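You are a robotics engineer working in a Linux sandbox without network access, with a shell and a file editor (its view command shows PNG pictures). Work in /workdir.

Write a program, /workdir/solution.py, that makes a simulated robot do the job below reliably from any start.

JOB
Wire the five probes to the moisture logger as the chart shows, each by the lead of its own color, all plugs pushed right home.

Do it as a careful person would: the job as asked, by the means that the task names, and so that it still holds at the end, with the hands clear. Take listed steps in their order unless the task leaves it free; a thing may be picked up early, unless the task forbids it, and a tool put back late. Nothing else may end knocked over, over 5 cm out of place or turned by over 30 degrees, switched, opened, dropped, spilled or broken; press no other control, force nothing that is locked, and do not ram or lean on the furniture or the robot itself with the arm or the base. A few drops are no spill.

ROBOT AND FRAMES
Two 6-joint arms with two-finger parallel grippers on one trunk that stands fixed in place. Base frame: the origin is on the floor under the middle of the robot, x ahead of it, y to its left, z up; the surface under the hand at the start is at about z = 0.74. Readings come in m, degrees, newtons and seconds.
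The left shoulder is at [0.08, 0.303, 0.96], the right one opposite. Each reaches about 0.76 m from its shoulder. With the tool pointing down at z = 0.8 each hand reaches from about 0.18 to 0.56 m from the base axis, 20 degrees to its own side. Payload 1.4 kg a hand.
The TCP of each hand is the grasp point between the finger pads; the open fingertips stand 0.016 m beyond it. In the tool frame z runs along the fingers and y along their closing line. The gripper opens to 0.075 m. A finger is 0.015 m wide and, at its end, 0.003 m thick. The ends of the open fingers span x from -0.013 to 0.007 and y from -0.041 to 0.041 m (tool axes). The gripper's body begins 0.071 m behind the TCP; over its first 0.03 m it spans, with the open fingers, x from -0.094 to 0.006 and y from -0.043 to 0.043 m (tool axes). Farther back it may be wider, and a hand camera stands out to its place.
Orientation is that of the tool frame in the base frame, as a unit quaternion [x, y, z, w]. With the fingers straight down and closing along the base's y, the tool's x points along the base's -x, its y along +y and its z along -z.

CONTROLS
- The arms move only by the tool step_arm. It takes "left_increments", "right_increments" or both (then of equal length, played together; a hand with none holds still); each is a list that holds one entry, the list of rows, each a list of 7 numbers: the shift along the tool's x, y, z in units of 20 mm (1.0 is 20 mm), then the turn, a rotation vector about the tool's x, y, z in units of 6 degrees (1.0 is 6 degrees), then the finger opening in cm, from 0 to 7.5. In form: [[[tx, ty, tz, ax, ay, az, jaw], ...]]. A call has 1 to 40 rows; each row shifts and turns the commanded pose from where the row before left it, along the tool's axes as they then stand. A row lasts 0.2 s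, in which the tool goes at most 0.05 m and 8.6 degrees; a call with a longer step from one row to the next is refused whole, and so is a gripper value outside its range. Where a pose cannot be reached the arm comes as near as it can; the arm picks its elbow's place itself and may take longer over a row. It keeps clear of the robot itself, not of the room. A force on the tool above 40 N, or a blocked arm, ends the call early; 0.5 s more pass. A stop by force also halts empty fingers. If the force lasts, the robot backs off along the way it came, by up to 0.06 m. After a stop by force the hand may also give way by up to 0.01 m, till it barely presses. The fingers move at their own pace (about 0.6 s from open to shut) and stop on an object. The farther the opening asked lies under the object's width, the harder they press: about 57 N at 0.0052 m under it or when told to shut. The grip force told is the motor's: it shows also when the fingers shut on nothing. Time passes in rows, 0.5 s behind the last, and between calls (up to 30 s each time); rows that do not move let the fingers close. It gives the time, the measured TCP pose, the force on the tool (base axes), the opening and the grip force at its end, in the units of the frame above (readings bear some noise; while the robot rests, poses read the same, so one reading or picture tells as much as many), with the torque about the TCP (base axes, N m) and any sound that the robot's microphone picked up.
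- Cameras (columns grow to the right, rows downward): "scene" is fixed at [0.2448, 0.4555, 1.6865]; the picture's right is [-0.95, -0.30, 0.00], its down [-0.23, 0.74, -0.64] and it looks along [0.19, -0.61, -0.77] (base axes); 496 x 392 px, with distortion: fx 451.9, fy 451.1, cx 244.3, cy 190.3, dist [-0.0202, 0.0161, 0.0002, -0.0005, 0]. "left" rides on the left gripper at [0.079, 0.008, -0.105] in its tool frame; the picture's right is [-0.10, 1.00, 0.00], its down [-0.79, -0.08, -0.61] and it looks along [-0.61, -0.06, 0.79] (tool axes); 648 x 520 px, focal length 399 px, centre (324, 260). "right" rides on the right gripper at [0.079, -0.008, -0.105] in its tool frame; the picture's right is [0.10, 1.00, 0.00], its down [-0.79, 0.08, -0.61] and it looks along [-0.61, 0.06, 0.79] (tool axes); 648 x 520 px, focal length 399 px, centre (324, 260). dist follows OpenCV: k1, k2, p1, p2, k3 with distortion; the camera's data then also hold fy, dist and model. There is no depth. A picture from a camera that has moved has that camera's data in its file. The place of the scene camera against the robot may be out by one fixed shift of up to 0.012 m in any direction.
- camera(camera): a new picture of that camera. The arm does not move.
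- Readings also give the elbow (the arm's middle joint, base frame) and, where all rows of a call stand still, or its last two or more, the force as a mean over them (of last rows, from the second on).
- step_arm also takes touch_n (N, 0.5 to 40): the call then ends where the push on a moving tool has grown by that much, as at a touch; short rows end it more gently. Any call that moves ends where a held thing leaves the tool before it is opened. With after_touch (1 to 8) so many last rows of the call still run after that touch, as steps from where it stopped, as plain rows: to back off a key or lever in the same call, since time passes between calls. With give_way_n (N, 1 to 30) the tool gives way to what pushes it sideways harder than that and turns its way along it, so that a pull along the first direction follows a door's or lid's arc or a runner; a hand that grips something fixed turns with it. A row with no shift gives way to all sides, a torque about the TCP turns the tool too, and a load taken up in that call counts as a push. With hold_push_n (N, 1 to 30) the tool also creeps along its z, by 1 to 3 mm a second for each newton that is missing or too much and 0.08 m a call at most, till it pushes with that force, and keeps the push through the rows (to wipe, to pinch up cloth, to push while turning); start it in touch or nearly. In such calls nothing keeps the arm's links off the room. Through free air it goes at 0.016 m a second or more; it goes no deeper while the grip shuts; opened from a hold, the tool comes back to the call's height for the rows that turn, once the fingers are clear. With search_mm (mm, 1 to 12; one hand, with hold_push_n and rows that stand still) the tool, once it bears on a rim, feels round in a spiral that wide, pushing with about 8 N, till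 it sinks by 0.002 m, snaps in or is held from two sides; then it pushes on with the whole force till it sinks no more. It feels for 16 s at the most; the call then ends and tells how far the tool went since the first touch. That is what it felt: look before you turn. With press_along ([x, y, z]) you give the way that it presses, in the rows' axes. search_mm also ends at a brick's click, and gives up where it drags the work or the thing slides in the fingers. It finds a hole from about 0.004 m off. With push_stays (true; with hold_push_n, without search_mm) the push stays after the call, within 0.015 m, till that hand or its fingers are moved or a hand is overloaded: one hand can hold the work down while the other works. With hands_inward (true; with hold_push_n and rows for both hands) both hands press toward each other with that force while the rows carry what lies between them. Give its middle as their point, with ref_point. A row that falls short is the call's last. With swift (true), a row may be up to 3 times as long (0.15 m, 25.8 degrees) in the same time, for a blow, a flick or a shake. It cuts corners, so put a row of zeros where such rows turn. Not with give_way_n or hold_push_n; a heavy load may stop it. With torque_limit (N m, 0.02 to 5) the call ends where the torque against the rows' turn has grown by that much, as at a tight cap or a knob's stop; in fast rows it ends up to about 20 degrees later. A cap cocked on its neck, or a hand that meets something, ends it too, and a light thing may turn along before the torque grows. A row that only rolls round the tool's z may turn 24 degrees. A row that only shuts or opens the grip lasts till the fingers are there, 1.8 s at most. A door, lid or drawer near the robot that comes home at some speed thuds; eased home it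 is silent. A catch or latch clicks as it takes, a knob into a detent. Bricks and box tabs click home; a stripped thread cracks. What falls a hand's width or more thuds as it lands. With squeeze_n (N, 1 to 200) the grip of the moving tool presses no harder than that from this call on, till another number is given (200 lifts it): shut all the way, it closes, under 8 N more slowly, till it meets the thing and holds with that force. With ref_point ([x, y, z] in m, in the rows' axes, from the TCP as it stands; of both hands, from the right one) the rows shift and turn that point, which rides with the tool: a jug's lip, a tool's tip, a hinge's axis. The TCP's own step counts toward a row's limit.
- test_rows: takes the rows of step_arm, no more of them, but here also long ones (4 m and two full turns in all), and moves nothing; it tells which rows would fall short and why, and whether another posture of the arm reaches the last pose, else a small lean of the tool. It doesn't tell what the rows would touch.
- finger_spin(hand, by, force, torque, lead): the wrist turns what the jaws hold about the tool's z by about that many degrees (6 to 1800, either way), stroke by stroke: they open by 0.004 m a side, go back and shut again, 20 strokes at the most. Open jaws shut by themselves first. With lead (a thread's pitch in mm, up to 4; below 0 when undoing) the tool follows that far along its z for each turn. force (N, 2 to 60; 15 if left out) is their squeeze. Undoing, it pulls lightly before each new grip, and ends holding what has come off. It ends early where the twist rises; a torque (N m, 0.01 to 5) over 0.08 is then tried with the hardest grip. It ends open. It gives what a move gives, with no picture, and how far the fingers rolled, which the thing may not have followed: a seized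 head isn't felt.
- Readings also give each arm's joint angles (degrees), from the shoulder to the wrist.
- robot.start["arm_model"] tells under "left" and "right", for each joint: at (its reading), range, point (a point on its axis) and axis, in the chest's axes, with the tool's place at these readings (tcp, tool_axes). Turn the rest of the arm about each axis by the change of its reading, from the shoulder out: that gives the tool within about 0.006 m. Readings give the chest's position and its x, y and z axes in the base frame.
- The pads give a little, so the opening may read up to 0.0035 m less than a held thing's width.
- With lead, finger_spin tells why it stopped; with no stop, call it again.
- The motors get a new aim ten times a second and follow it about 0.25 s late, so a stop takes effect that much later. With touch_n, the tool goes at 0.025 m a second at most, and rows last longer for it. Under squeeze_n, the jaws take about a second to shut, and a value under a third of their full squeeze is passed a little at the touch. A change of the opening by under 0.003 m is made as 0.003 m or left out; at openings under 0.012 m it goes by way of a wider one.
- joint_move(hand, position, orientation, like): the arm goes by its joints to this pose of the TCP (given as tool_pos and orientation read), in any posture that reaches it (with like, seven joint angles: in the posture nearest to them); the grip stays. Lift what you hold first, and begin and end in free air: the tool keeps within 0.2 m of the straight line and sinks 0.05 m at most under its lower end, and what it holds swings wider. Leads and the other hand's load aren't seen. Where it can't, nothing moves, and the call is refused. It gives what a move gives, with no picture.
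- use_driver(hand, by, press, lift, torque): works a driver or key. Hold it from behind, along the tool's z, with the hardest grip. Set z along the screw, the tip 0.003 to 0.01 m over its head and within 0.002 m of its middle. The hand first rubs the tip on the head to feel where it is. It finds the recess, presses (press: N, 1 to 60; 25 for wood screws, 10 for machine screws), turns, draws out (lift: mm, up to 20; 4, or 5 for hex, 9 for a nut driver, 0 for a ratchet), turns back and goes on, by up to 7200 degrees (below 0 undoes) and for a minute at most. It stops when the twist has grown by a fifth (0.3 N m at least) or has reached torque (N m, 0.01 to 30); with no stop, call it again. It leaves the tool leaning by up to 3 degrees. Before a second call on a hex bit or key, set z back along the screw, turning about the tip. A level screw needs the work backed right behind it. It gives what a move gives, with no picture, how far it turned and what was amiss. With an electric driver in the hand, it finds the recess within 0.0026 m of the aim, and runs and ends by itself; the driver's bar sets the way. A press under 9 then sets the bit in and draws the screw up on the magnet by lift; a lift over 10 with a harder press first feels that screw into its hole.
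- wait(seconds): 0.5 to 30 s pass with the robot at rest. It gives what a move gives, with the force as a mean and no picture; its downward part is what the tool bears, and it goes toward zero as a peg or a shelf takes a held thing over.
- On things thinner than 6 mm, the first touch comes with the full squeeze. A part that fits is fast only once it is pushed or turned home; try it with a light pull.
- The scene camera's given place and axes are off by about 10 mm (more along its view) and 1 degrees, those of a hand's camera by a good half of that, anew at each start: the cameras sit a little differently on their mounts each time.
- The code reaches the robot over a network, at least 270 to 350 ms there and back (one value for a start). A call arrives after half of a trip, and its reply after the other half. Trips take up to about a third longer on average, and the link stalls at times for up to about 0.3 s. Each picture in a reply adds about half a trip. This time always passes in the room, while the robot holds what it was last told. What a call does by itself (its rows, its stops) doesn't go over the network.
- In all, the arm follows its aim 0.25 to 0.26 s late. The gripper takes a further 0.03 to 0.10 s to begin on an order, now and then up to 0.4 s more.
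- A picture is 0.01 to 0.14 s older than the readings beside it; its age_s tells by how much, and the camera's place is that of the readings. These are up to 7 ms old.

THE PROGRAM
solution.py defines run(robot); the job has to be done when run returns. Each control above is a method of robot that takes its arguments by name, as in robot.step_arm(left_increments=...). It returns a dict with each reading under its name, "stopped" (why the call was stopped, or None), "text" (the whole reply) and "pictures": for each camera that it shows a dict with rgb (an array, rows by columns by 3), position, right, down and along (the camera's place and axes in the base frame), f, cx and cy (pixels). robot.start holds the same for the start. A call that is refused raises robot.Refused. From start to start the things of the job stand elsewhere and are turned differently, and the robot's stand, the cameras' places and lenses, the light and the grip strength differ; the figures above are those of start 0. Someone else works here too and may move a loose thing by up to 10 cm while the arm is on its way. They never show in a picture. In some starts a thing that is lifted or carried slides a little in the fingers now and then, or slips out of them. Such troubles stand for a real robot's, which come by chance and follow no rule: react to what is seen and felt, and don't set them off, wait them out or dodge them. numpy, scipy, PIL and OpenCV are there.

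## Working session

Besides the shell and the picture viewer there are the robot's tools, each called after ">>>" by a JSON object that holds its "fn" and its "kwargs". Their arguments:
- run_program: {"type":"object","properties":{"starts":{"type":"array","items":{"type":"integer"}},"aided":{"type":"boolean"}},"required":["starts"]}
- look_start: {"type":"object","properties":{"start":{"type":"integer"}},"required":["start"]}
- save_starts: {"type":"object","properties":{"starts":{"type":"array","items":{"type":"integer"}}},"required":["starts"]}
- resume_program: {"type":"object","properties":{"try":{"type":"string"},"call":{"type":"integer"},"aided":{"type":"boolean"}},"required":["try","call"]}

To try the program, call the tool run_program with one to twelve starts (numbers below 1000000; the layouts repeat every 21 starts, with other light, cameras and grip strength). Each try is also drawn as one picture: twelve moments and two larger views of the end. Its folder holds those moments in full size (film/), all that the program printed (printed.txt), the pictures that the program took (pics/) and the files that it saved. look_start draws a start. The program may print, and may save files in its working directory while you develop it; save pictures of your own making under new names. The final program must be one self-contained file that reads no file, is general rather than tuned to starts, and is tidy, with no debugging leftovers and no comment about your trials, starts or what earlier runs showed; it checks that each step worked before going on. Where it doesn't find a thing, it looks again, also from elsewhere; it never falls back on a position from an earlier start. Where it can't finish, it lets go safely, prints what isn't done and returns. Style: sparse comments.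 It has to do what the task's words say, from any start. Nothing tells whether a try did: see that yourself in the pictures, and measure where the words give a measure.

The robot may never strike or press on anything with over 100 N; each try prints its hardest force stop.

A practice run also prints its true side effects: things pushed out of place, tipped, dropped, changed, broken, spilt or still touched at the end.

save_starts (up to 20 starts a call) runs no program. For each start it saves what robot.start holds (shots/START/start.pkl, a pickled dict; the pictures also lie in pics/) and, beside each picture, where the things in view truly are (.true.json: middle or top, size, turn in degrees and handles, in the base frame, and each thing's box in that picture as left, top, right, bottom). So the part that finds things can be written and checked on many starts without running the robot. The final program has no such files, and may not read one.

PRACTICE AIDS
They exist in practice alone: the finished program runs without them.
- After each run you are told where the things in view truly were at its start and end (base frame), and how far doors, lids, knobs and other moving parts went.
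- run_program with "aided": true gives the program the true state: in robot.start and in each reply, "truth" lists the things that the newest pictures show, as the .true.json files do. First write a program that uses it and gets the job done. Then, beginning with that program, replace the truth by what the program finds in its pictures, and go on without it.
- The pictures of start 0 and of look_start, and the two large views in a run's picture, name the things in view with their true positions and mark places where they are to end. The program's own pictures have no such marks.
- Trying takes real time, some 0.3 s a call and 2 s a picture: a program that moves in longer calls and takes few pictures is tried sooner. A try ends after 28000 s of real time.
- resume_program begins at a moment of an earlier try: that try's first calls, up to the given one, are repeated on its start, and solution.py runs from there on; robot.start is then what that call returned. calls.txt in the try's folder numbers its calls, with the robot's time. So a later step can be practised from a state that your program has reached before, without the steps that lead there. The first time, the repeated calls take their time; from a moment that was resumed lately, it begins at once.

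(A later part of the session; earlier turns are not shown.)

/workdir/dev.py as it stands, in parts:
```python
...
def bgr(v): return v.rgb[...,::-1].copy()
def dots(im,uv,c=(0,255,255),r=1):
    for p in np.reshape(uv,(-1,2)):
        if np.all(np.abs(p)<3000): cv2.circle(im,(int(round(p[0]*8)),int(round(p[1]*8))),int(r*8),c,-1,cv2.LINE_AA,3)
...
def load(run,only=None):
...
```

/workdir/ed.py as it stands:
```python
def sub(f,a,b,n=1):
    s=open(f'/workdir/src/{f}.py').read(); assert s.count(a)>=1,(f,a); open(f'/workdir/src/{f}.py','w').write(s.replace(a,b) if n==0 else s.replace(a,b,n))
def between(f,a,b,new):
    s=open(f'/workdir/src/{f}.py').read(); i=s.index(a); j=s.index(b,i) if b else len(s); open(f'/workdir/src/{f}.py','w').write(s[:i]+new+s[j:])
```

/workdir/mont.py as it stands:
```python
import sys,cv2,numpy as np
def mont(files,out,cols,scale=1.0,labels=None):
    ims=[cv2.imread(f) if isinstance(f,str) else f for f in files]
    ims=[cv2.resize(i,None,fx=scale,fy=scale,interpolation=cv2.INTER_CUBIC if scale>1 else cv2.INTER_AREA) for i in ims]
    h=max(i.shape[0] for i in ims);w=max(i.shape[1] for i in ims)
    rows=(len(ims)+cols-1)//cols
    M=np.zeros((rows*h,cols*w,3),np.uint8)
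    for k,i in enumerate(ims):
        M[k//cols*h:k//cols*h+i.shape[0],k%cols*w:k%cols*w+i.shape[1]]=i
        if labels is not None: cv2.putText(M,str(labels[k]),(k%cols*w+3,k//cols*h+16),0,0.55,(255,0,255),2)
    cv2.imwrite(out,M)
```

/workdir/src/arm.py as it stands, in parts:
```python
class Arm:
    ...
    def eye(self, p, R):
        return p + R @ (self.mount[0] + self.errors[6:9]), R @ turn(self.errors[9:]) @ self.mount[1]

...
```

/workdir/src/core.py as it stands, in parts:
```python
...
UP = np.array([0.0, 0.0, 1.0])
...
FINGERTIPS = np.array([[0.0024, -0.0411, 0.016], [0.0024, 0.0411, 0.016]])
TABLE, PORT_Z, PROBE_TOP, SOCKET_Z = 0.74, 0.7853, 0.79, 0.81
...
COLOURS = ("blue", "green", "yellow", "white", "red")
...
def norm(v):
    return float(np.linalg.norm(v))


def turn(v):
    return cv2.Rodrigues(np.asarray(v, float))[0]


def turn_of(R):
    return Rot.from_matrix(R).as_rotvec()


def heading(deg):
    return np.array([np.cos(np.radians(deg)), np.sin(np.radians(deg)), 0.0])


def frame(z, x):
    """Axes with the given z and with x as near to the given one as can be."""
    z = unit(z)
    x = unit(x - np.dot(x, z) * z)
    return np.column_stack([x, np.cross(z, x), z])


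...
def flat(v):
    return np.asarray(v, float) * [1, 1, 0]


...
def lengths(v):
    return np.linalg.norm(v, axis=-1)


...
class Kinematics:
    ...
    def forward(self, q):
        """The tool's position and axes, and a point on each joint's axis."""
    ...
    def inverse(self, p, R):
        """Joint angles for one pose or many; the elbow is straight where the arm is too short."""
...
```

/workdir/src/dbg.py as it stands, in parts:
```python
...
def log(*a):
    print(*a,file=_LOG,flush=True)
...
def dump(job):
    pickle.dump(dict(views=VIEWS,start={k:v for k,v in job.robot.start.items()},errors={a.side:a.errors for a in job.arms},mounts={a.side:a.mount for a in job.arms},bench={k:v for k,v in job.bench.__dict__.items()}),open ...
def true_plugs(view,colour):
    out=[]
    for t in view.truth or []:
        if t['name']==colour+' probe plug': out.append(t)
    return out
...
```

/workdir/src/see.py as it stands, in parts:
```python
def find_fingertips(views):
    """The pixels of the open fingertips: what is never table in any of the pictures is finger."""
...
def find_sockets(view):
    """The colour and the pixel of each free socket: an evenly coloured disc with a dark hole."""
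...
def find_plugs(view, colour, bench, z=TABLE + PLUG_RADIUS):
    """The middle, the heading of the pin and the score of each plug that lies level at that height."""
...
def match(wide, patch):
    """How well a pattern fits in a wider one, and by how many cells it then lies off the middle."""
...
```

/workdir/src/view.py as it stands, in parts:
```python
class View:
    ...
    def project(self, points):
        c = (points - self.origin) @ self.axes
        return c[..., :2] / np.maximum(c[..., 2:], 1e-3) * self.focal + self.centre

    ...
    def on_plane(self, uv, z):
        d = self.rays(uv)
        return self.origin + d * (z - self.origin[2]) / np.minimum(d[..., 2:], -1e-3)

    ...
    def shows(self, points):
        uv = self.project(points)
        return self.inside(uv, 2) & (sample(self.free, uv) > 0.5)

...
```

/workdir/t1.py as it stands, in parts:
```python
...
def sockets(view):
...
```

```bash
cd /workdir && cat > t25.py <<'E'
from dev import *
import dev,re
rec=[]
orig=dev.fit_outline
def spy(view,image,outline,x,spread,*a,**k):
    if len(x)==4: spread=np.array([0.003,0.003,0.15,0.02])
    r=orig(view,image,outline,x,spread,*a,**k); rec.append(r); return r
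dev.fit_outline=spy
rows=[]
for run in sorted(glob.glob('runs/020_*')):
    G=[]; colour=None
    for l in open(run+'/log.txt'):
        t=l.split()
        if not t: continue
        if t[0]=='located': colour=t[1]
        if t[0]=='grasp': n=[float(x) for x in re.findall(r'-?\d+\.?\d*',l)]; G.append(dict(colour=colour,c=np.array(n[1:4])/1000,ang=n[5:8],v=[],ok=None))
        if t[0]=='seen': G[-1]['v'].append(int(t[1]))
        if t[0]=='holds': G[-1]['ok']=t[1]
    job,V=load(run,{n for g in G for n in g['v']}); V={v.n:v for v in V}
    for g in G:
        out=[]
        for n in g['v']:
            rec.clear(); P=find_plugs(V[n],g['colour'],job.bench)
            good=[r for r in rec if r[1].mean()>0.36]
            k=[i for i,p in enumerate(P) if norm(p[0]-g['c'])<0.025]
            out.append((good[k[0]][0][3]*1000,P[k[0]][3]) if k and len(good)==len(P) else (np.nan,0))
        rows.append((run[9:],g['v'],g['colour'],round(norm(flat(g['c'])-V[g['v'][0]].arm.base),2),g['ang'],np.round(out,1).tolist(),g['ok']))
for r in rows:
    if r[3]>0.52 or r[6]!='True': print(*r)
for c in COLOURS:
    A=np.array([[x[0] for x in r[5]] for r in rows if r[3]<0.45 and len(r[5])==2 and r[2]==c])
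    if len(A): print(c,len(A),np.nanmean(A,0),np.nanstd(A,0))
E
python3 t25.py
```

```text
start0 [181, 183] red 0.62 [180.0, 24.0, 0.0] [[2.0, 0.6], [15.4, 0.6]] True
start0 [205, 207] green 0.56 [-0.0, -16.0, 0.0] [[5.7, 0.8], [5.2, 0.7]] True
start0 [284] yellow 0.53 [180.0, 16.0, 0.0] [[33.4, 0.4]] None
start1 [157] yellow 0.44 [-0.0, 0.0, 0.0] [[26.6, 0.5]] None
start1 [192, 194] red 0.54 [0.0, -8.0, -12.0] [[0.9, 0.4], [1.2, 0.4]] True
start1 [215, 217] green 0.55 [0.0, -8.0, -12.0] [[3.0, 0.7], [1.3, 0.7]] True
start2 [172, 174] white 0.64 [160.0, 16.0, -41.0] [[0.6, 0.8], [nan, 0.0]] True
start2 [198, 200] red 0.58 [180.0, 16.0, 0.0] [[3.9, 0.5], [nan, 0.0]] True
start2 [223, 225] green 0.53 [-0.0, -8.0, 0.0] [[2.0, 0.7], [-2.1, 0.6]] True
start2 [331, 333] red 0.53 [180.0, 0.0, -12.0] [[25.2, 0.4], [15.3, 0.5]] False
start3 [158, 160] yellow 0.54 [180.0, 16.0, 0.0] [[-5.3, 0.5], [5.0, 0.5]] True
start3 [185] white 0.62 [-0.0, -8.0, -41.0] [[-2.2, 0.8]] None
start3 [193, 195] red 0.6 [-0.0, -24.0, 0.0] [[2.2, 0.5], [2.0, 0.5]] True
start3 [217, 219] green 0.58 [180.0, 16.0, 0.0] [[nan, 0.0], [nan, 0.0]] True
start3 [268, 270] white 0.59 [-0.0, -8.0, -24.0] [[-5.2, 0.9], [-3.7, 0.8]] True
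start3 [345, 347] red 0.67 [180.0, -24.0, -41.0] [[-10.4, 0.7], [-6.0, 0.5]] True
start4 [61, 63] yellow 0.62 [180.0, 8.0, -33.0] [[5.6, 0.7], [0.5, 0.7]] True
start4 [164, 166] white 0.59 [-0.0, 0.0, -33.0] [[-4.2, 0.7], [1.0, 0.8]] True
start4 [188, 190] red 0.54 [0.0, -8.0, -12.0] [[-0.1, 0.5], [-1.0, 0.6]] True
start4 [212, 214] green 0.55 [-0.0, -8.0, 0.0] [[3.6, 0.8], [-1.7, 0.8]] True
start4 [263, 265] white 0.58 [180.0, 16.0, 12.0] [[-9.4, 0.7], [-9.3, 0.6]] True
start4 [317, 319] red 0.61 [160.0, 8.0, -33.0] [[-0.5, 0.8], [nan, 0.0]] False
start5 [146, 148] white 0.67 [-160.0, 24.0, -41.0] [[-14.2, 0.4], [-13.9, 0.7]] False
start5 [163, 165] red 0.6 [-0.0, -24.0, 0.0] [[0.1, 0.6], [-1.3, 0.6]] True
start5 [191, 193] green 0.66 [160.0, 31.0, -41.0] [[nan, 0.0], [nan, 0.0]] False
start5 [233, 235] white 0.67 [-160.0, 24.0, -41.0] [[-5.7, 0.8], [-5.2, 0.8]] False
start5 [273] red 0.59 [180.0, 16.0, -12.0] [[-32.8, 0.5]] None
start6 [197, 199] red 0.6 [180.0, 16.0, 0.0] [[2.5, 0.4], [13.3, 0.7]] True
start6 [221, 223] green 0.64 [-0.0, -31.0, 0.0] [[3.2, 0.6], [-2.8, 0.7]] False
start7 [137, 139] yellow 0.57 [-0.0, -12.0, -15.0] [[5.9, 0.7], [14.5, 0.7]] True
start7 [237] yellow 0.5 [-160.0, 0.0, -41.0] [[11.8, 0.4]] None
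start7 [269] red 0.58 [180.0, -16.0, 0.0] [[1.1, 0.5]] None
start7 [273, 275] green 0.59 [-0.0, -16.0, 0.0] [[-1.6, 0.9], [-3.3, 0.8]] True
start7 [346] yellow 0.51 [-160.0, 0.0, -41.0] [[12.5, 0.5]] None
start7 [378, 380] red 0.53 [180.0, -8.0, 0.0] [[3.0, 0.8], [1.2, 0.8]] True
start8 [61, 63] yellow 0.55 [180.0, 0.0, -24.0] [[-26.0, 0.5], [1.4, 0.7]] True
start8 [166] white 0.61 [-0.0, 0.0, -41.0] [[nan, 0.0]] None
start8 [174, 176] red 0.58 [-0.0, -8.0, -24.0] [[6.6, 0.6], [2.6, 0.5]] True
start8 [199, 201] green 0.6 [-0.0, -24.0, 0.0] [[2.3, 0.7], [nan, 0.0]] True
start8 [254] white 0.6 [-0.0, 0.0, -41.0] [[nan, 0.0]] None
start8 [263] yellow 0.46 [-0.0, 0.0, -33.0] [[0.1, 0.6]] None
start8 [271, 273] red 0.57 [180.0, 8.0, -24.0] [[-0.9, 0.5], [11.1, 0.7]] True
start9 [138, 140] white 0.7 [-40.0, -31.0, -41.0] [[-4.8, 0.9], [nan, 0.0]] False
start9 [155, 157] red 0.57 [-0.0, -16.0, 0.0] [[4.2, 0.7], [2.2, 0.8]] True
start9 [180, 182] green 0.53 [0.0, -8.0, -12.0] [[0.7, 0.7], [-0.3, 0.7]] True
start9 [231, 233] white 0.7 [-40.0, -31.0, -41.0] [[nan, 0.0], [nan, 0.0]] False
blue 10 [5.2 3.5] [1.6 1.3]
yellow 18 [8.2 8.8] [4.9 4.6]
white 4 [0.8 0.5] [3.1 2.4]
red 1 [ 2.7 -1.3] [0. 0.]
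```

```bash
cd /workdir && cat > t26.py <<'E'
from dev import *
import dev,re
from multiprocessing import Pool
def work(run):
    job,V=load(run); obs=[]
    lag={}; last={}
    for l in open(run+'/log.txt'):
        m=re.match(r'#(\d+) (\w+) t .*lag \[([^\]]*)\]',l)
        if m: last[m.group(2)]=np.array([float(x) for x in m.group(3).split()])
        m=re.match(r'#(\d+) pic (\w+)',l)
        if m: lag[int(m.group(1))]=last.get(m.group(2),np.zeros(6))
    for v in V:
        if v.held is not None or v.opening<0.02: continue
        for c in ('blue','green','white','red','yellow'):
            T=[t for t in true_plugs(v,c) if t['centre'][2]<0.7475 and t['tilt']>86]
            if not T or not any(v.shows(np.array(t['centre'])) and norm(t['centre']-v.origin)<0.4 for t in T): continue
            for centre,axis,score,good in find_plugs(v,c,job.bench):
                t=min(T,key=lambda t:norm(t['centre']-centre))
                if norm(t['centre']-centre)<0.032 and good>0.45: obs.append((v.arm.side,v.n,v.q,lag[v.n],np.r_[t['centre'][:2],0.7465],v.project(centre),'plug'))
        for c,uv in find_sockets(v):
            p=v.on_plane(uv,SOCKET_Z)
            if norm(p-job.bench.sockets[c])<0.015 and norm(p-v.origin)<0.4: obs.append((v.arm.side,v.n,v.q,lag[v.n],c,uv,'socket'))
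    return run,obs,{a.side:(a.errors,a.mount,a.kin) for a in job.arms},job.bench.sockets,(V[0].focal,V[0].centre),{s:find_fingertips([v for v in V[:22] if v.arm.side==s and v.opening>0.07]) for s in('left','right')},{v.arm.side:v.focal for v in V}
if __name__=='__main__':
    R=[work(r) for r in sorted(glob.glob('runs/020_*'))]
    pickle.dump(R,open('v/obs20.pkl','wb')); print([len(r[1]) for r in R])
E
time python3 t26.py
```

```text
Traceback (most recent call last):
  File "/workdir/t26.py", line 25, in <module>
    R=[work(r) for r in sorted(glob.glob('runs/020_*'))]
       ~~~~^^^
  File "/workdir/t26.py", line 20, in work
    for c,uv in find_sockets(v):
                ~~~~~~~~~~~~^^^
  File "/workdir/src/see.py", line 42, in find_sockets
    low, high = cv2.erode(plan, hoop(6, 10)), cv2.dilate(plan, hoop(6, 10))
                ~~~~~~~~~^^^^^^^^^^^^^^^^^^^
cv2.error: OpenCV(4.12.0) /io/opencv/modules/imgproc/src/morph.dispatch.cpp:1025: error: (-215:Assertion failed) !src.empty() in function 'erode'


real	0m51.293s
user	0m46.109s
sys	0m3.631s
```

```bash
cd /workdir && python3 - <<'E'
from ed import sub
sub('view',"half = 1.25 * (self.origin[2] - z)","half = 1.25 * max(self.origin[2] - z, 0.02)")
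E
sed -i 's/    R=\[work(r) for r in sorted(glob.glob(.runs\/020_\*.))\]/    R=Pool(2,maxtasksperchild=1).map(work,sorted(glob.glob("runs\/020_*")),1)/' t26.py; time python3 t26.py; cat > t27.py <<'E'
from dev import *
R=pickle.load(open('v/obs20.pkl','rb')); np.set_printoptions(precision=2)
def torques(kin,q):
    p,Rm,pts=kin.forward(q)
    axes=np.array([turn_of(kin.forward(q+1e-3*s)[1]@Rm.T) for s in np.eye(6)])/1e-3
    M=[(1,1.2,(pts[1]+pts[2])/2),(2,1.0,(pts[2]+pts[3])/2),(3,0.4,pts[4]),(5,0.9,p+Rm@[-0.02,0,-0.08])]
    return np.array([sum(m*np.cross(c-pts[j],-9.81*UP)@axes[j] for k,m,c in M if k>=j) for j in range(6)])
def fit(run,obs,arms,sockets,cam,tips,foc,side,model,show=False):
    O=[o for o in obs if o[0]==side]; e0,mount,kin=arms[side]
    if len(O)<40: return None
    Q={o[1]:(o[2],o[3],torques(kin,o[2])) for o in O}
    names=list(sockets)
    def res(x):
        S={c:np.r_[x[33+2*k:35+2*k],SOCKET_Z] for k,c in enumerate(names)}; C={}
        for n,(q,lag,tau) in Q.items():
            dq=x[:6]+('sag' in model)*x[15:21]*tau+('lag' in model)*x[21:27]*np.tanh(lag/0.3)+('grav' in model)*x[27:33]*np.tanh(tau/0.1)
            p,Rm=kin.forward(q+dq)[:2]; C[n]=p+x[12:15]+Rm@(mount[0]+x[6:9]),Rm@turn(x[9:12])@mount[1]
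        out=[]
        for _,n,q,lag,P,uv,kind in O:
            P=S[P] if kind=='socket' else P; c=(P-C[n][0])@C[n][1]; out.append((c[:2]/c[2]*foc[side]+cam[1]-uv)*c[2]/foc[side]*1000)
        if tips[side] is not None:
            c=(FINGERTIPS-mount[0]-x[6:9])@(turn(x[9:12])@mount[1]); out+=list((c[:,:2]/c[:,2:]*foc[side]+cam[1]-tips[side]))
        return np.ravel(out)
    spread=np.r_[np.radians([1,1,1,2,1.5,3]),[0.01]*3,np.radians([0.7]*3),[0.003]*3,np.radians([.2,.2,.3,1,1,1]),np.radians([.3]*6),np.radians([.4]*6),[0.02]*2*len(names)]
    x0=np.r_[np.zeros(33),np.ravel([sockets[c][:2] for c in names])]; xs=x0.copy(); xs[:12]=e0
    r=least_squares(lambda x:np.r_[res(x),(x-x0)/spread],xs,x_scale=spread,loss='soft_l1',f_scale=1.5,max_nfev=12)
    e=lengths(res(r.x).reshape(-1,2)); return e,r.x
if __name__=='__main__':
  for r in R[:6]:
    for side in ('right',):
        line=f'{r[0][9:]} {side}'
        for model in ('','sag','lag','grav','sag lag grav'):
            f=fit(*r,side,model)
            if f is None: break
            line+=f' | {model} {np.percentile(f[0],[50,90])}'
        print(line)
        if f: x=f[1]; print('   sag',np.degrees(x[15:21]),'lag',np.degrees(x[21:27]),'grav',np.degrees(x[27:33]))
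E
time python3 t27.py
```

```text
[146, 178, 165, 154, 168, 125, 190, 159, 151, 74]
start0 right |  [1.76 2.67] | sag [1.58 2.57] | lag [0.99 2.16] | grav [1.67 2.74] | sag lag grav [1.15 3.41]
   sag [-0.    0.   -0.06 -0.15  0.02 -0.02] lag [-0.18 -0.08  0.06  0.02 -0.04  0.02] grav [ 0.    0.02 -0.01  0.18  0.04 -0.03]
start1 right |  [1.14 2.75] | sag [1.05 2.76] | lag [0.65 2.21] | grav [1.07 2.81] | sag lag grav [0.61 2.26]
   sag [ 0.    0.11 -0.08  0.29 -0.13 -0.14] lag [-0.18 -0.09 -0.03 -0.05 -0.07 -0.1 ] grav [-0.   -0.18  0.15 -0.04 -0.   -0.23]
start2 right |  [1.67 3.21] | sag [1.69 3.13] | lag [0.94 2.41] | grav [1.63 3.14] | sag lag grav [0.87 2.52]
   sag [-0.    0.   -0.03 -0.34 -0.11 -0.01] lag [-0.24 -0.04  0.01 -0.01 -0.05 -0.07] grav [-0.   -0.02  0.06  0.11  0.02 -0.01]
start3 right |  [1.32 2.9 ] | sag [1.19 2.44] | lag [1.01 2.41] | grav [1.27 2.78] | sag lag grav [0.84 2.02]
   sag [-0.    0.08 -0.03 -0.38 -1.18  0.04] lag [-0.17 -0.01 -0.03 -0.02 -0.09 -0.12] grav [ 0.   -0.12  0.1   0.1   0.03  0.08]
start4 right |  [1.51 2.96] | sag [1.64 3.19] | lag [0.95 2.56] | grav [1.53 3.01] | sag lag grav [0.89 2.54]
   sag [-0.    0.05  0.   -0.08 -0.21 -0.02] lag [-0.21 -0.04  0.03 -0.01 -0.08 -0.04] grav [-0.   -0.11  0.04  0.   -0.05 -0.03]
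start5 right |  [1.35 2.88] | sag [1.28 2.61] | lag [0.77 1.89] | grav [1.26 2.85] | sag lag grav [0.71 1.59]
   sag [-0.    0.05 -0.09 -0.28 -0.16  0.03] lag [-0.25 -0.04  0.06  0.03 -0.13  0.07] grav [ 0.   -0.08  0.16  0.12 -0.12  0.04]
real	0m58.818s
user	1m46.463s
sys	0m8.416s

real	1m6.138s
user	1m29.424s
sys	0m0.077s
```

```bash
cd /workdir && cat > t28.py <<'E'
from t27 import *
import t27
T={}
np.set_printoptions(precision=1)
for r in R:
    line=r[0][9:]
    for side in ('left','right'):
        n=len([o for o in r[1] if o[0]==side])
        f=fit(*r,side,'lag')
        if f is None: line+=f' | {side} n={n}'; continue
        e0,mount,kin=r[2][side]; x=f[1]; T[r[0],side]=x; out=[]
        base=flat(kin.point[0])
        for b,rad,lean in ((0,0.32,0),(0,0.5,5),(0,0.62,35),(-25 if side=='left' else 25,0.62,35)):
            o=heading(b); p=base+rad*o+0.76*UP; Rm=turn(np.cross(o,UP)*np.radians(lean))@frame(-UP,o*(1 if lean>20 else -1)); 
            q=kin.inverse(p,Rm); out.append((kin.forward(q+x[:6])[0]+x[12:15]-kin.forward(q+e0[:6])[0])[2]*1000)
        line+=f' | {side} n={n} res {np.median(f[0]):.1f} dz {np.array(out)}'
    print(line)
pickle.dump(T,open('v/truecal.pkl','wb'))
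E
python3 t28.py; grep -A2 "^calibrated" runs/020_start5/log.txt | tail -3 | cut -c1-200
```

```text
start0 | left n=51 res 0.4 dz [-2.9 -3.4 -0.1 -0.1] | right n=95 res 1.0 dz [-0.6 -0.7 -4.3 -4.3]
start1 | left n=62 res 0.6 dz [0.5 1.1 2.3 2.3] | right n=116 res 0.7 dz [-1.1 -0.9  0.4  0.4]
start2 | left n=37 | right n=128 res 0.9 dz [0.2 0.8 1.2 1.2]
start3 | left n=33 | right n=121 res 1.0 dz [-1.1 -1.6 -0.6 -0.6]
start4 | left n=38 | right n=130 res 0.9 dz [-0.3  0.3  0.4  0.4]
start5 | left n=42 res 1.3 dz [-0.8 -0.8  5.   5. ] | right n=83 res 0.8 dz [-0.3  0.1  0.3  0.3]
start6 | left n=92 res 0.8 dz [2.1 1.  2.4 2.4] | right n=98 res 1.0 dz [-2.1 -1.3 -0.7 -0.7]
start7 | left n=70 res 1.8 dz [-5.4 -5.   4.4  4.4] | right n=89 res 1.1 dz [0.1 1.7 2.8 2.8]
start8 | left n=31 | right n=120 res 0.9 dz [-0.4 -0.4 -0.5 -0.5]
start9 | left n=18 | right n=56 res 0.8 dz [-1.8 -3.  -4.1 -4.1]
calibrated 154 0.58 0.03 [  429.2  -219.7 -1587. ] {'blue': array([556.2, -90.6]), 'green': array([511.8, 107.2]), 'yellow': array([ 559.4, -360.6]), 'white': array([ 514.7, -473.8]), 'red': array([ 5
left [-0.7  0.5  0.9  2.6  0.4 -1.9] [ 21.1  -0.5 -15.3] [ 0.1 -1.  -0.5]
right [ 0.9  0.   0.9  0.6 -0.1  3.9] [ 5.6  1.9 -7.5] [ 0.2 -0.6 -0.1]
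```

```bash
cd /workdir && for s in 0 1 2 3 4 5 6 7 8 9; do grep -A2 "^calibrated" runs/020_start$s/log.txt | tail -2 | sed -E 's/\[[^]]*\]//' | tr '\n' ' '; echo; done; cat > t29.py <<'E'
from dev import *
ims=[]
for s,side in ((5,'left'),(7,'left'),(0,'left'),(9,'left')):
    job,V=load(f'020_start{s}',set(range(1,48))); own=[v for v in V if v.arm.side==side and v.opening>0.07]
    tips=find_fingertips(own); print(s,len(own),tips,own[0].focal)
    warm=np.min([cv2.GaussianBlur(view.warm,(0,0),0.8) for view in own],axis=0)
    a=cv2.cvtColor(np.uint8(np.clip(255*(warm+0.6)/0.8,0,255)),cv2.COLOR_GRAY2BGR); b=bgr(own[-1])
    for im in (a,b):
        if tips is not None: dots(im,tips,(0,0,255),2)
        ims.append(im[140:360,130:520])
mont(ims,'v/a.png',4,1,['']*8)
E
python3 t29.py
```

```text
left  [  4.3   1.1 -12.3] [ 0.1 -0.4 -0.2] right  [  1.7   5.1 -10.6] [ 0.4  0.2 -0.2] 
left  [-4.6  7.  -2.4] [ 0.2 -0.7  0.2] right  [-2.7 -0.7  4. ] [-0.3 -0.2  0.1] 
left  [ 0.3  4.  -8.9] [ 0.1 -0.8  0.2] right  [-1.4 -1.2 -9.3] [ 0.1  0.2 -0. ] 
left  [  3.6   3.2 -11.9] [ 0.8 -0.1  0. ] right  [-0.2 -2.  -5.1] [-0.2 -0.5 -0.4] 
left  [  8.4   6.1 -11.3] [ 0.  -0.2  0.5] right  [-2.2 -1.  -2.4] [ 0.8 -0.3  0.3] 
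left  [ 21.1  -0.5 -15.3] [ 0.1 -1.  -0.5] right  [ 5.6  1.9 -7.5] [ 0.2 -0.6 -0.1] 
left  [-5.   2.1 -7.8] [ 1.  -0.5  1.2] right  [-1.   1.4 -2.3] [-0.1 -0.1 -0.1] 
left  [-5.4 -0.6  3.9] [0.1 0.  0.7] right  [-3.4 -5.1 -2.1] [ 0.5 -0.4  0.8] 
left  [ 1.  -0.6 -1.7] [ 0.  -0.5  0.2] right  [  6.1  -5.5 -14.5] [ 0.  -0.4 -0.2] 
left  [ 3.   2.1 -5.5] [ 0.7 -0.5  0.2] right  [ 4.  -0.8 -1.9] [ 0.7 -0.   0.4] 
5 9 [[231.3 246. ]
 [432.  232. ]] 398.7
7 9 [[209.6 227. ]
 [452.1 203. ]] 398.7
0 9 [[216.  221. ]
 [427.7 205. ]] 398.7
9 9 [[216.4 229. ]
 [437.2 211. ]] 398.7
```

View /workdir/v/a.png

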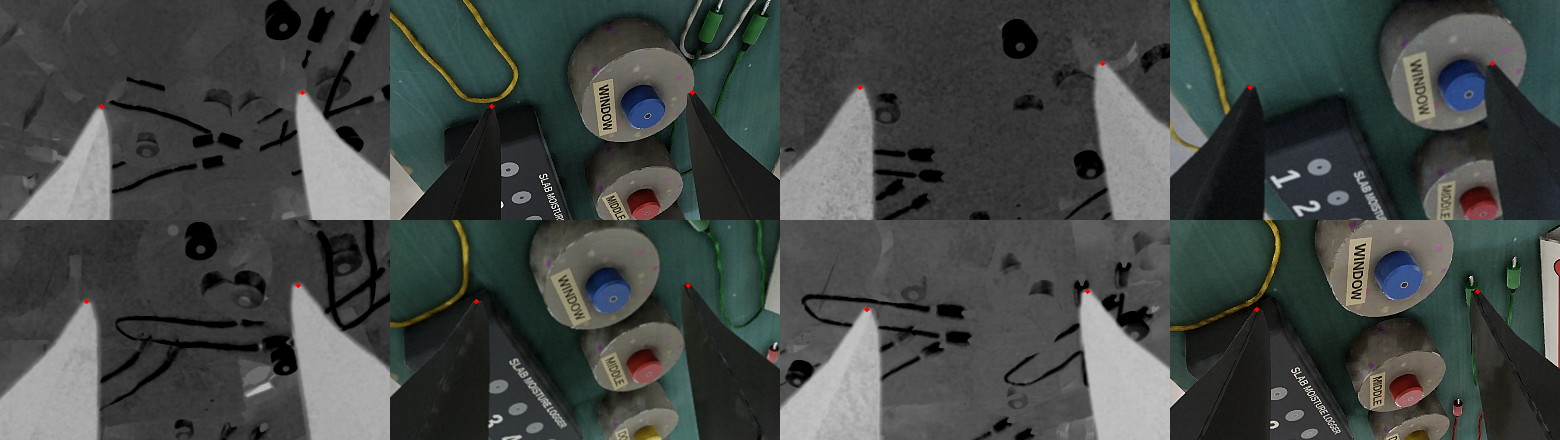

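```bash
cd /workdir && sed -e 's/out.append((c\[:2\]\/c\[2\]\*foc\[side\]+/out.append((c[:2]\/c[2]*foc[side]*(1+x[27]*10)*(1+x[28]*10*(c[0]**2+c[1]**2)\/c[2]**2)+/' -e 's/list((c\[:,:2\]\/c\[:,2:\]\*foc\[side\]+/list((c[:,:2]\/c[:,2:]*foc[side]*(1+x[27]*10)+/' t27.py | sed -e '/^if __name__/,$d' > t30.py && cat >> t30.py <<'E'
for r in R[:8]:
    f=fit(*r,'right','lag'); x=f[1]; print(r[0][9:],np.percentile(f[0],[50,90]),'focal %.3f k1 %.3f'%(x[27]*10,x[28]*10),x[6:9]*1000,r[2]['right'][0][6:9]*1000,'shift',x[12:15]*1000)
E
python3 t30.py
```

```text
start0 [0.98 2.18] focal 0.000 k1 0.008 [ 3.47  5.45 -8.46] [  1.7    5.08 -10.55] shift [13.82  6.46 -1.78]
start1 [0.65 2.22] focal -0.009 k1 -0.002 [-3.72  0.54  5.13] [-2.7  -0.71  4.04] shift [ 3.71  2.41 -1.4 ]
start2 [0.94 2.43] focal -0.002 k1 -0.001 [-1.34 -1.05 -7.63] [-1.4  -1.19 -9.28] shift [14.09  3.81 -0.4 ]
start3 [1.   2.44] focal -0.005 k1 0.004 [-1.95 -1.82 -3.44] [-0.17 -2.05 -5.08] shift [-3.74  1.97 -0.03]
start4 [0.91 2.61] focal -0.011 k1 -0.005 [-3.84 -0.98  0.31] [-2.2  -0.98 -2.35] shift [13.58  3.95 -1.53]
start5 [0.78 1.77] focal 0.003 k1 -0.001 [ 5.76  2.07 -7.11] [ 5.55  1.95 -7.5 ] shift [ 8.55 -1.04 -1.05]
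start6 [0.91 2.6 ] focal -0.004 k1 -0.008 [-1.55  1.68 -0.36] [-0.98  1.38 -2.28] shift [ 7.86  4.35 -6.27]
start7 [1.09 3.44] focal -0.015 k1 0.002 [-5.07 -5.94  1.12] [-3.43 -5.13 -2.11] shift [ 5.09 -5.78 -1.89]
```

```bash
cd /workdir && cat > t31.py <<'E'
from dev import *
R=pickle.load(open('v/obs20.pkl','rb')); np.set_printoptions(precision=1)
def fit(run,obs,arms,sockets,cam,tips,foc,model):
    sides=('left','right'); names=list(sockets)
    Q={o[1]:(o[0],o[2],o[3]) for o in obs}
    def res(x):
        S={c:np.r_[x[40+2*k:42+2*k],SOCKET_Z] for k,c in enumerate(names)}; C={}
        for n,(side,q,lag) in Q.items():
            y=x[18*(side=='right'):]; e0,mount,kin=arms[side]
            dq=y[:6]-np.radians([.2,.04,0,0,.07,.05])*np.tanh(lag/0.3)
            p,Rm=kin.forward(q+dq)[:2]; T=turn(y[15:18]*('tilt' in model)); p=T@(p-kin.point[0])+kin.point[0]; Rm=T@Rm
            C[n]=p+y[12:15]*('shift' in model)+x[36:39]*('common' in model)+Rm@(mount[0]+y[6:9]),Rm@turn(y[9:12])@mount[1]
        out=[]
        for side,n,q,lag,P,uv,kind in obs:
            P=S[P] if kind=='socket' else P; c=(P-C[n][0])@C[n][1]; out.append((c[:2]/c[2]*foc[side]+cam[1]-uv)*c[2]/foc[side]*1000)
        for side in sides:
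            y=x[18*(side=='right'):]; mount=arms[side][1]
            c=(FINGERTIPS-mount[0]-y[6:9])@(turn(y[9:12])@mount[1]); out+=list((c[:,:2]/c[:,2:]*foc[side]+cam[1]-tips[side]))
        return np.ravel(out)
    a=np.r_[np.radians([1.5,1.5,1.5,2,2,3]),[0.01]*3,np.radians([0.7]*3),[0.01]*3,np.radians([1,1,0.001])]
    spread=np.r_[a,a,[0.01]*4,[0.03]*2*len(names)]
    x0=np.r_[np.zeros(40),np.ravel([sockets[c][:2] for c in names])]; xs=x0.copy(); xs[:12]=arms['left'][0]; xs[18:30]=arms['right'][0]
    r=least_squares(lambda x:np.r_[res(x),(x-x0)/spread],xs,x_scale=spread,loss='soft_l1',f_scale=1.5,max_nfev=15)
    return lengths(res(r.x).reshape(-1,2)),r.x,r.cost
for r in R[:8]:
    print(r[0][9:],end=' ')
    for model in ('','common','shift','shift tilt'):
        e,x,c=fit(*r,model); print('|',model,'%.2f %.0f'%(np.median(e),c),end=' ')
        if model=='common': print(x[36:39]*1000,end='')
    print(x[12:15]*1000,x[30:33]*1000,np.degrees(x[15:17]),np.degrees(x[33:35]))
E
time python3 t31.py
```

```text
start0 |  1.72 530 | common 1.23 208 [11.5  6.6 -4.4]| shift 0.81 97 | shift tilt 0.69 85 [-3.9  0.8 -2.6] [10.8  7.4 -6.6] [-0.2 -0.4] [-0.1 -0.8]
start1 |  1.36 352 | common 1.12 208 [ 7.2  1.4 -2.7]| shift 0.78 121 | shift tilt 0.67 93 [12.6  1.3 -6.4] [ 0.8  1.6 -5. ] [ 0.6 -1.1] [ 0.1 -1.5]
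start2 |  2.38 701 | common 1.13 207 [13.8  4.4 -0.2]| shift 0.84 135 | shift tilt 0.72 103 [-11.1   1.4  -4.7] [10.5  4.5 -4. ] [ 0.7 -0.7] [ 0.1 -1.3]
start3 |  1.44 209 | common 1.10 156 [-3.3  2.5  0.7]| shift 0.88 131 | shift tilt 0.76 111 [ 2.8  1.4 -0.2] [-7.1  4.2 -2.1] [0.7 0.4] [-0.1 -1. ]
start4 |  2.44 669 | common 1.06 172 [13.4  3.3  0.4]| shift 1.01 155 | shift tilt 0.75 98 [ 6.5 -0.3 -0.9] [10.2  4.3 -6.2] [ 0.3 -0.3] [-0.1 -1.4]
start5 |  1.53 500 | common 1.07 380 [8.1 0.1 0.1]| shift 1.03 373 | shift tilt 0.94 357 [ 2.6  0.7 -2.9] [ 6.  -0.8 -1.9] [-0.6 -1.6] [-0.  -1.2]
start6 |  1.76 512 | common 1.19 371 [ 5.1  5.6 -1.3]| shift 0.94 305 | shift tilt 0.98 285 [-3.   3.1  1.6] [ 6.8  2.5 -8.5] [ 0.7 -0.4] [ 0.3 -0.6]
start7 |  1.85 1227 | common 1.47 1102 [ 5.9 -4.6 -3.4]| shift 1.32 1060 | shift tilt 1.11 1035 [  8.4  -0.8 -18.6] [ 2.  -3.9 -3.7] [-0.  -1.8] [-0.1 -1.2]
real	2m15.646s
user	2m46.835s
sys	0m0.080s
```

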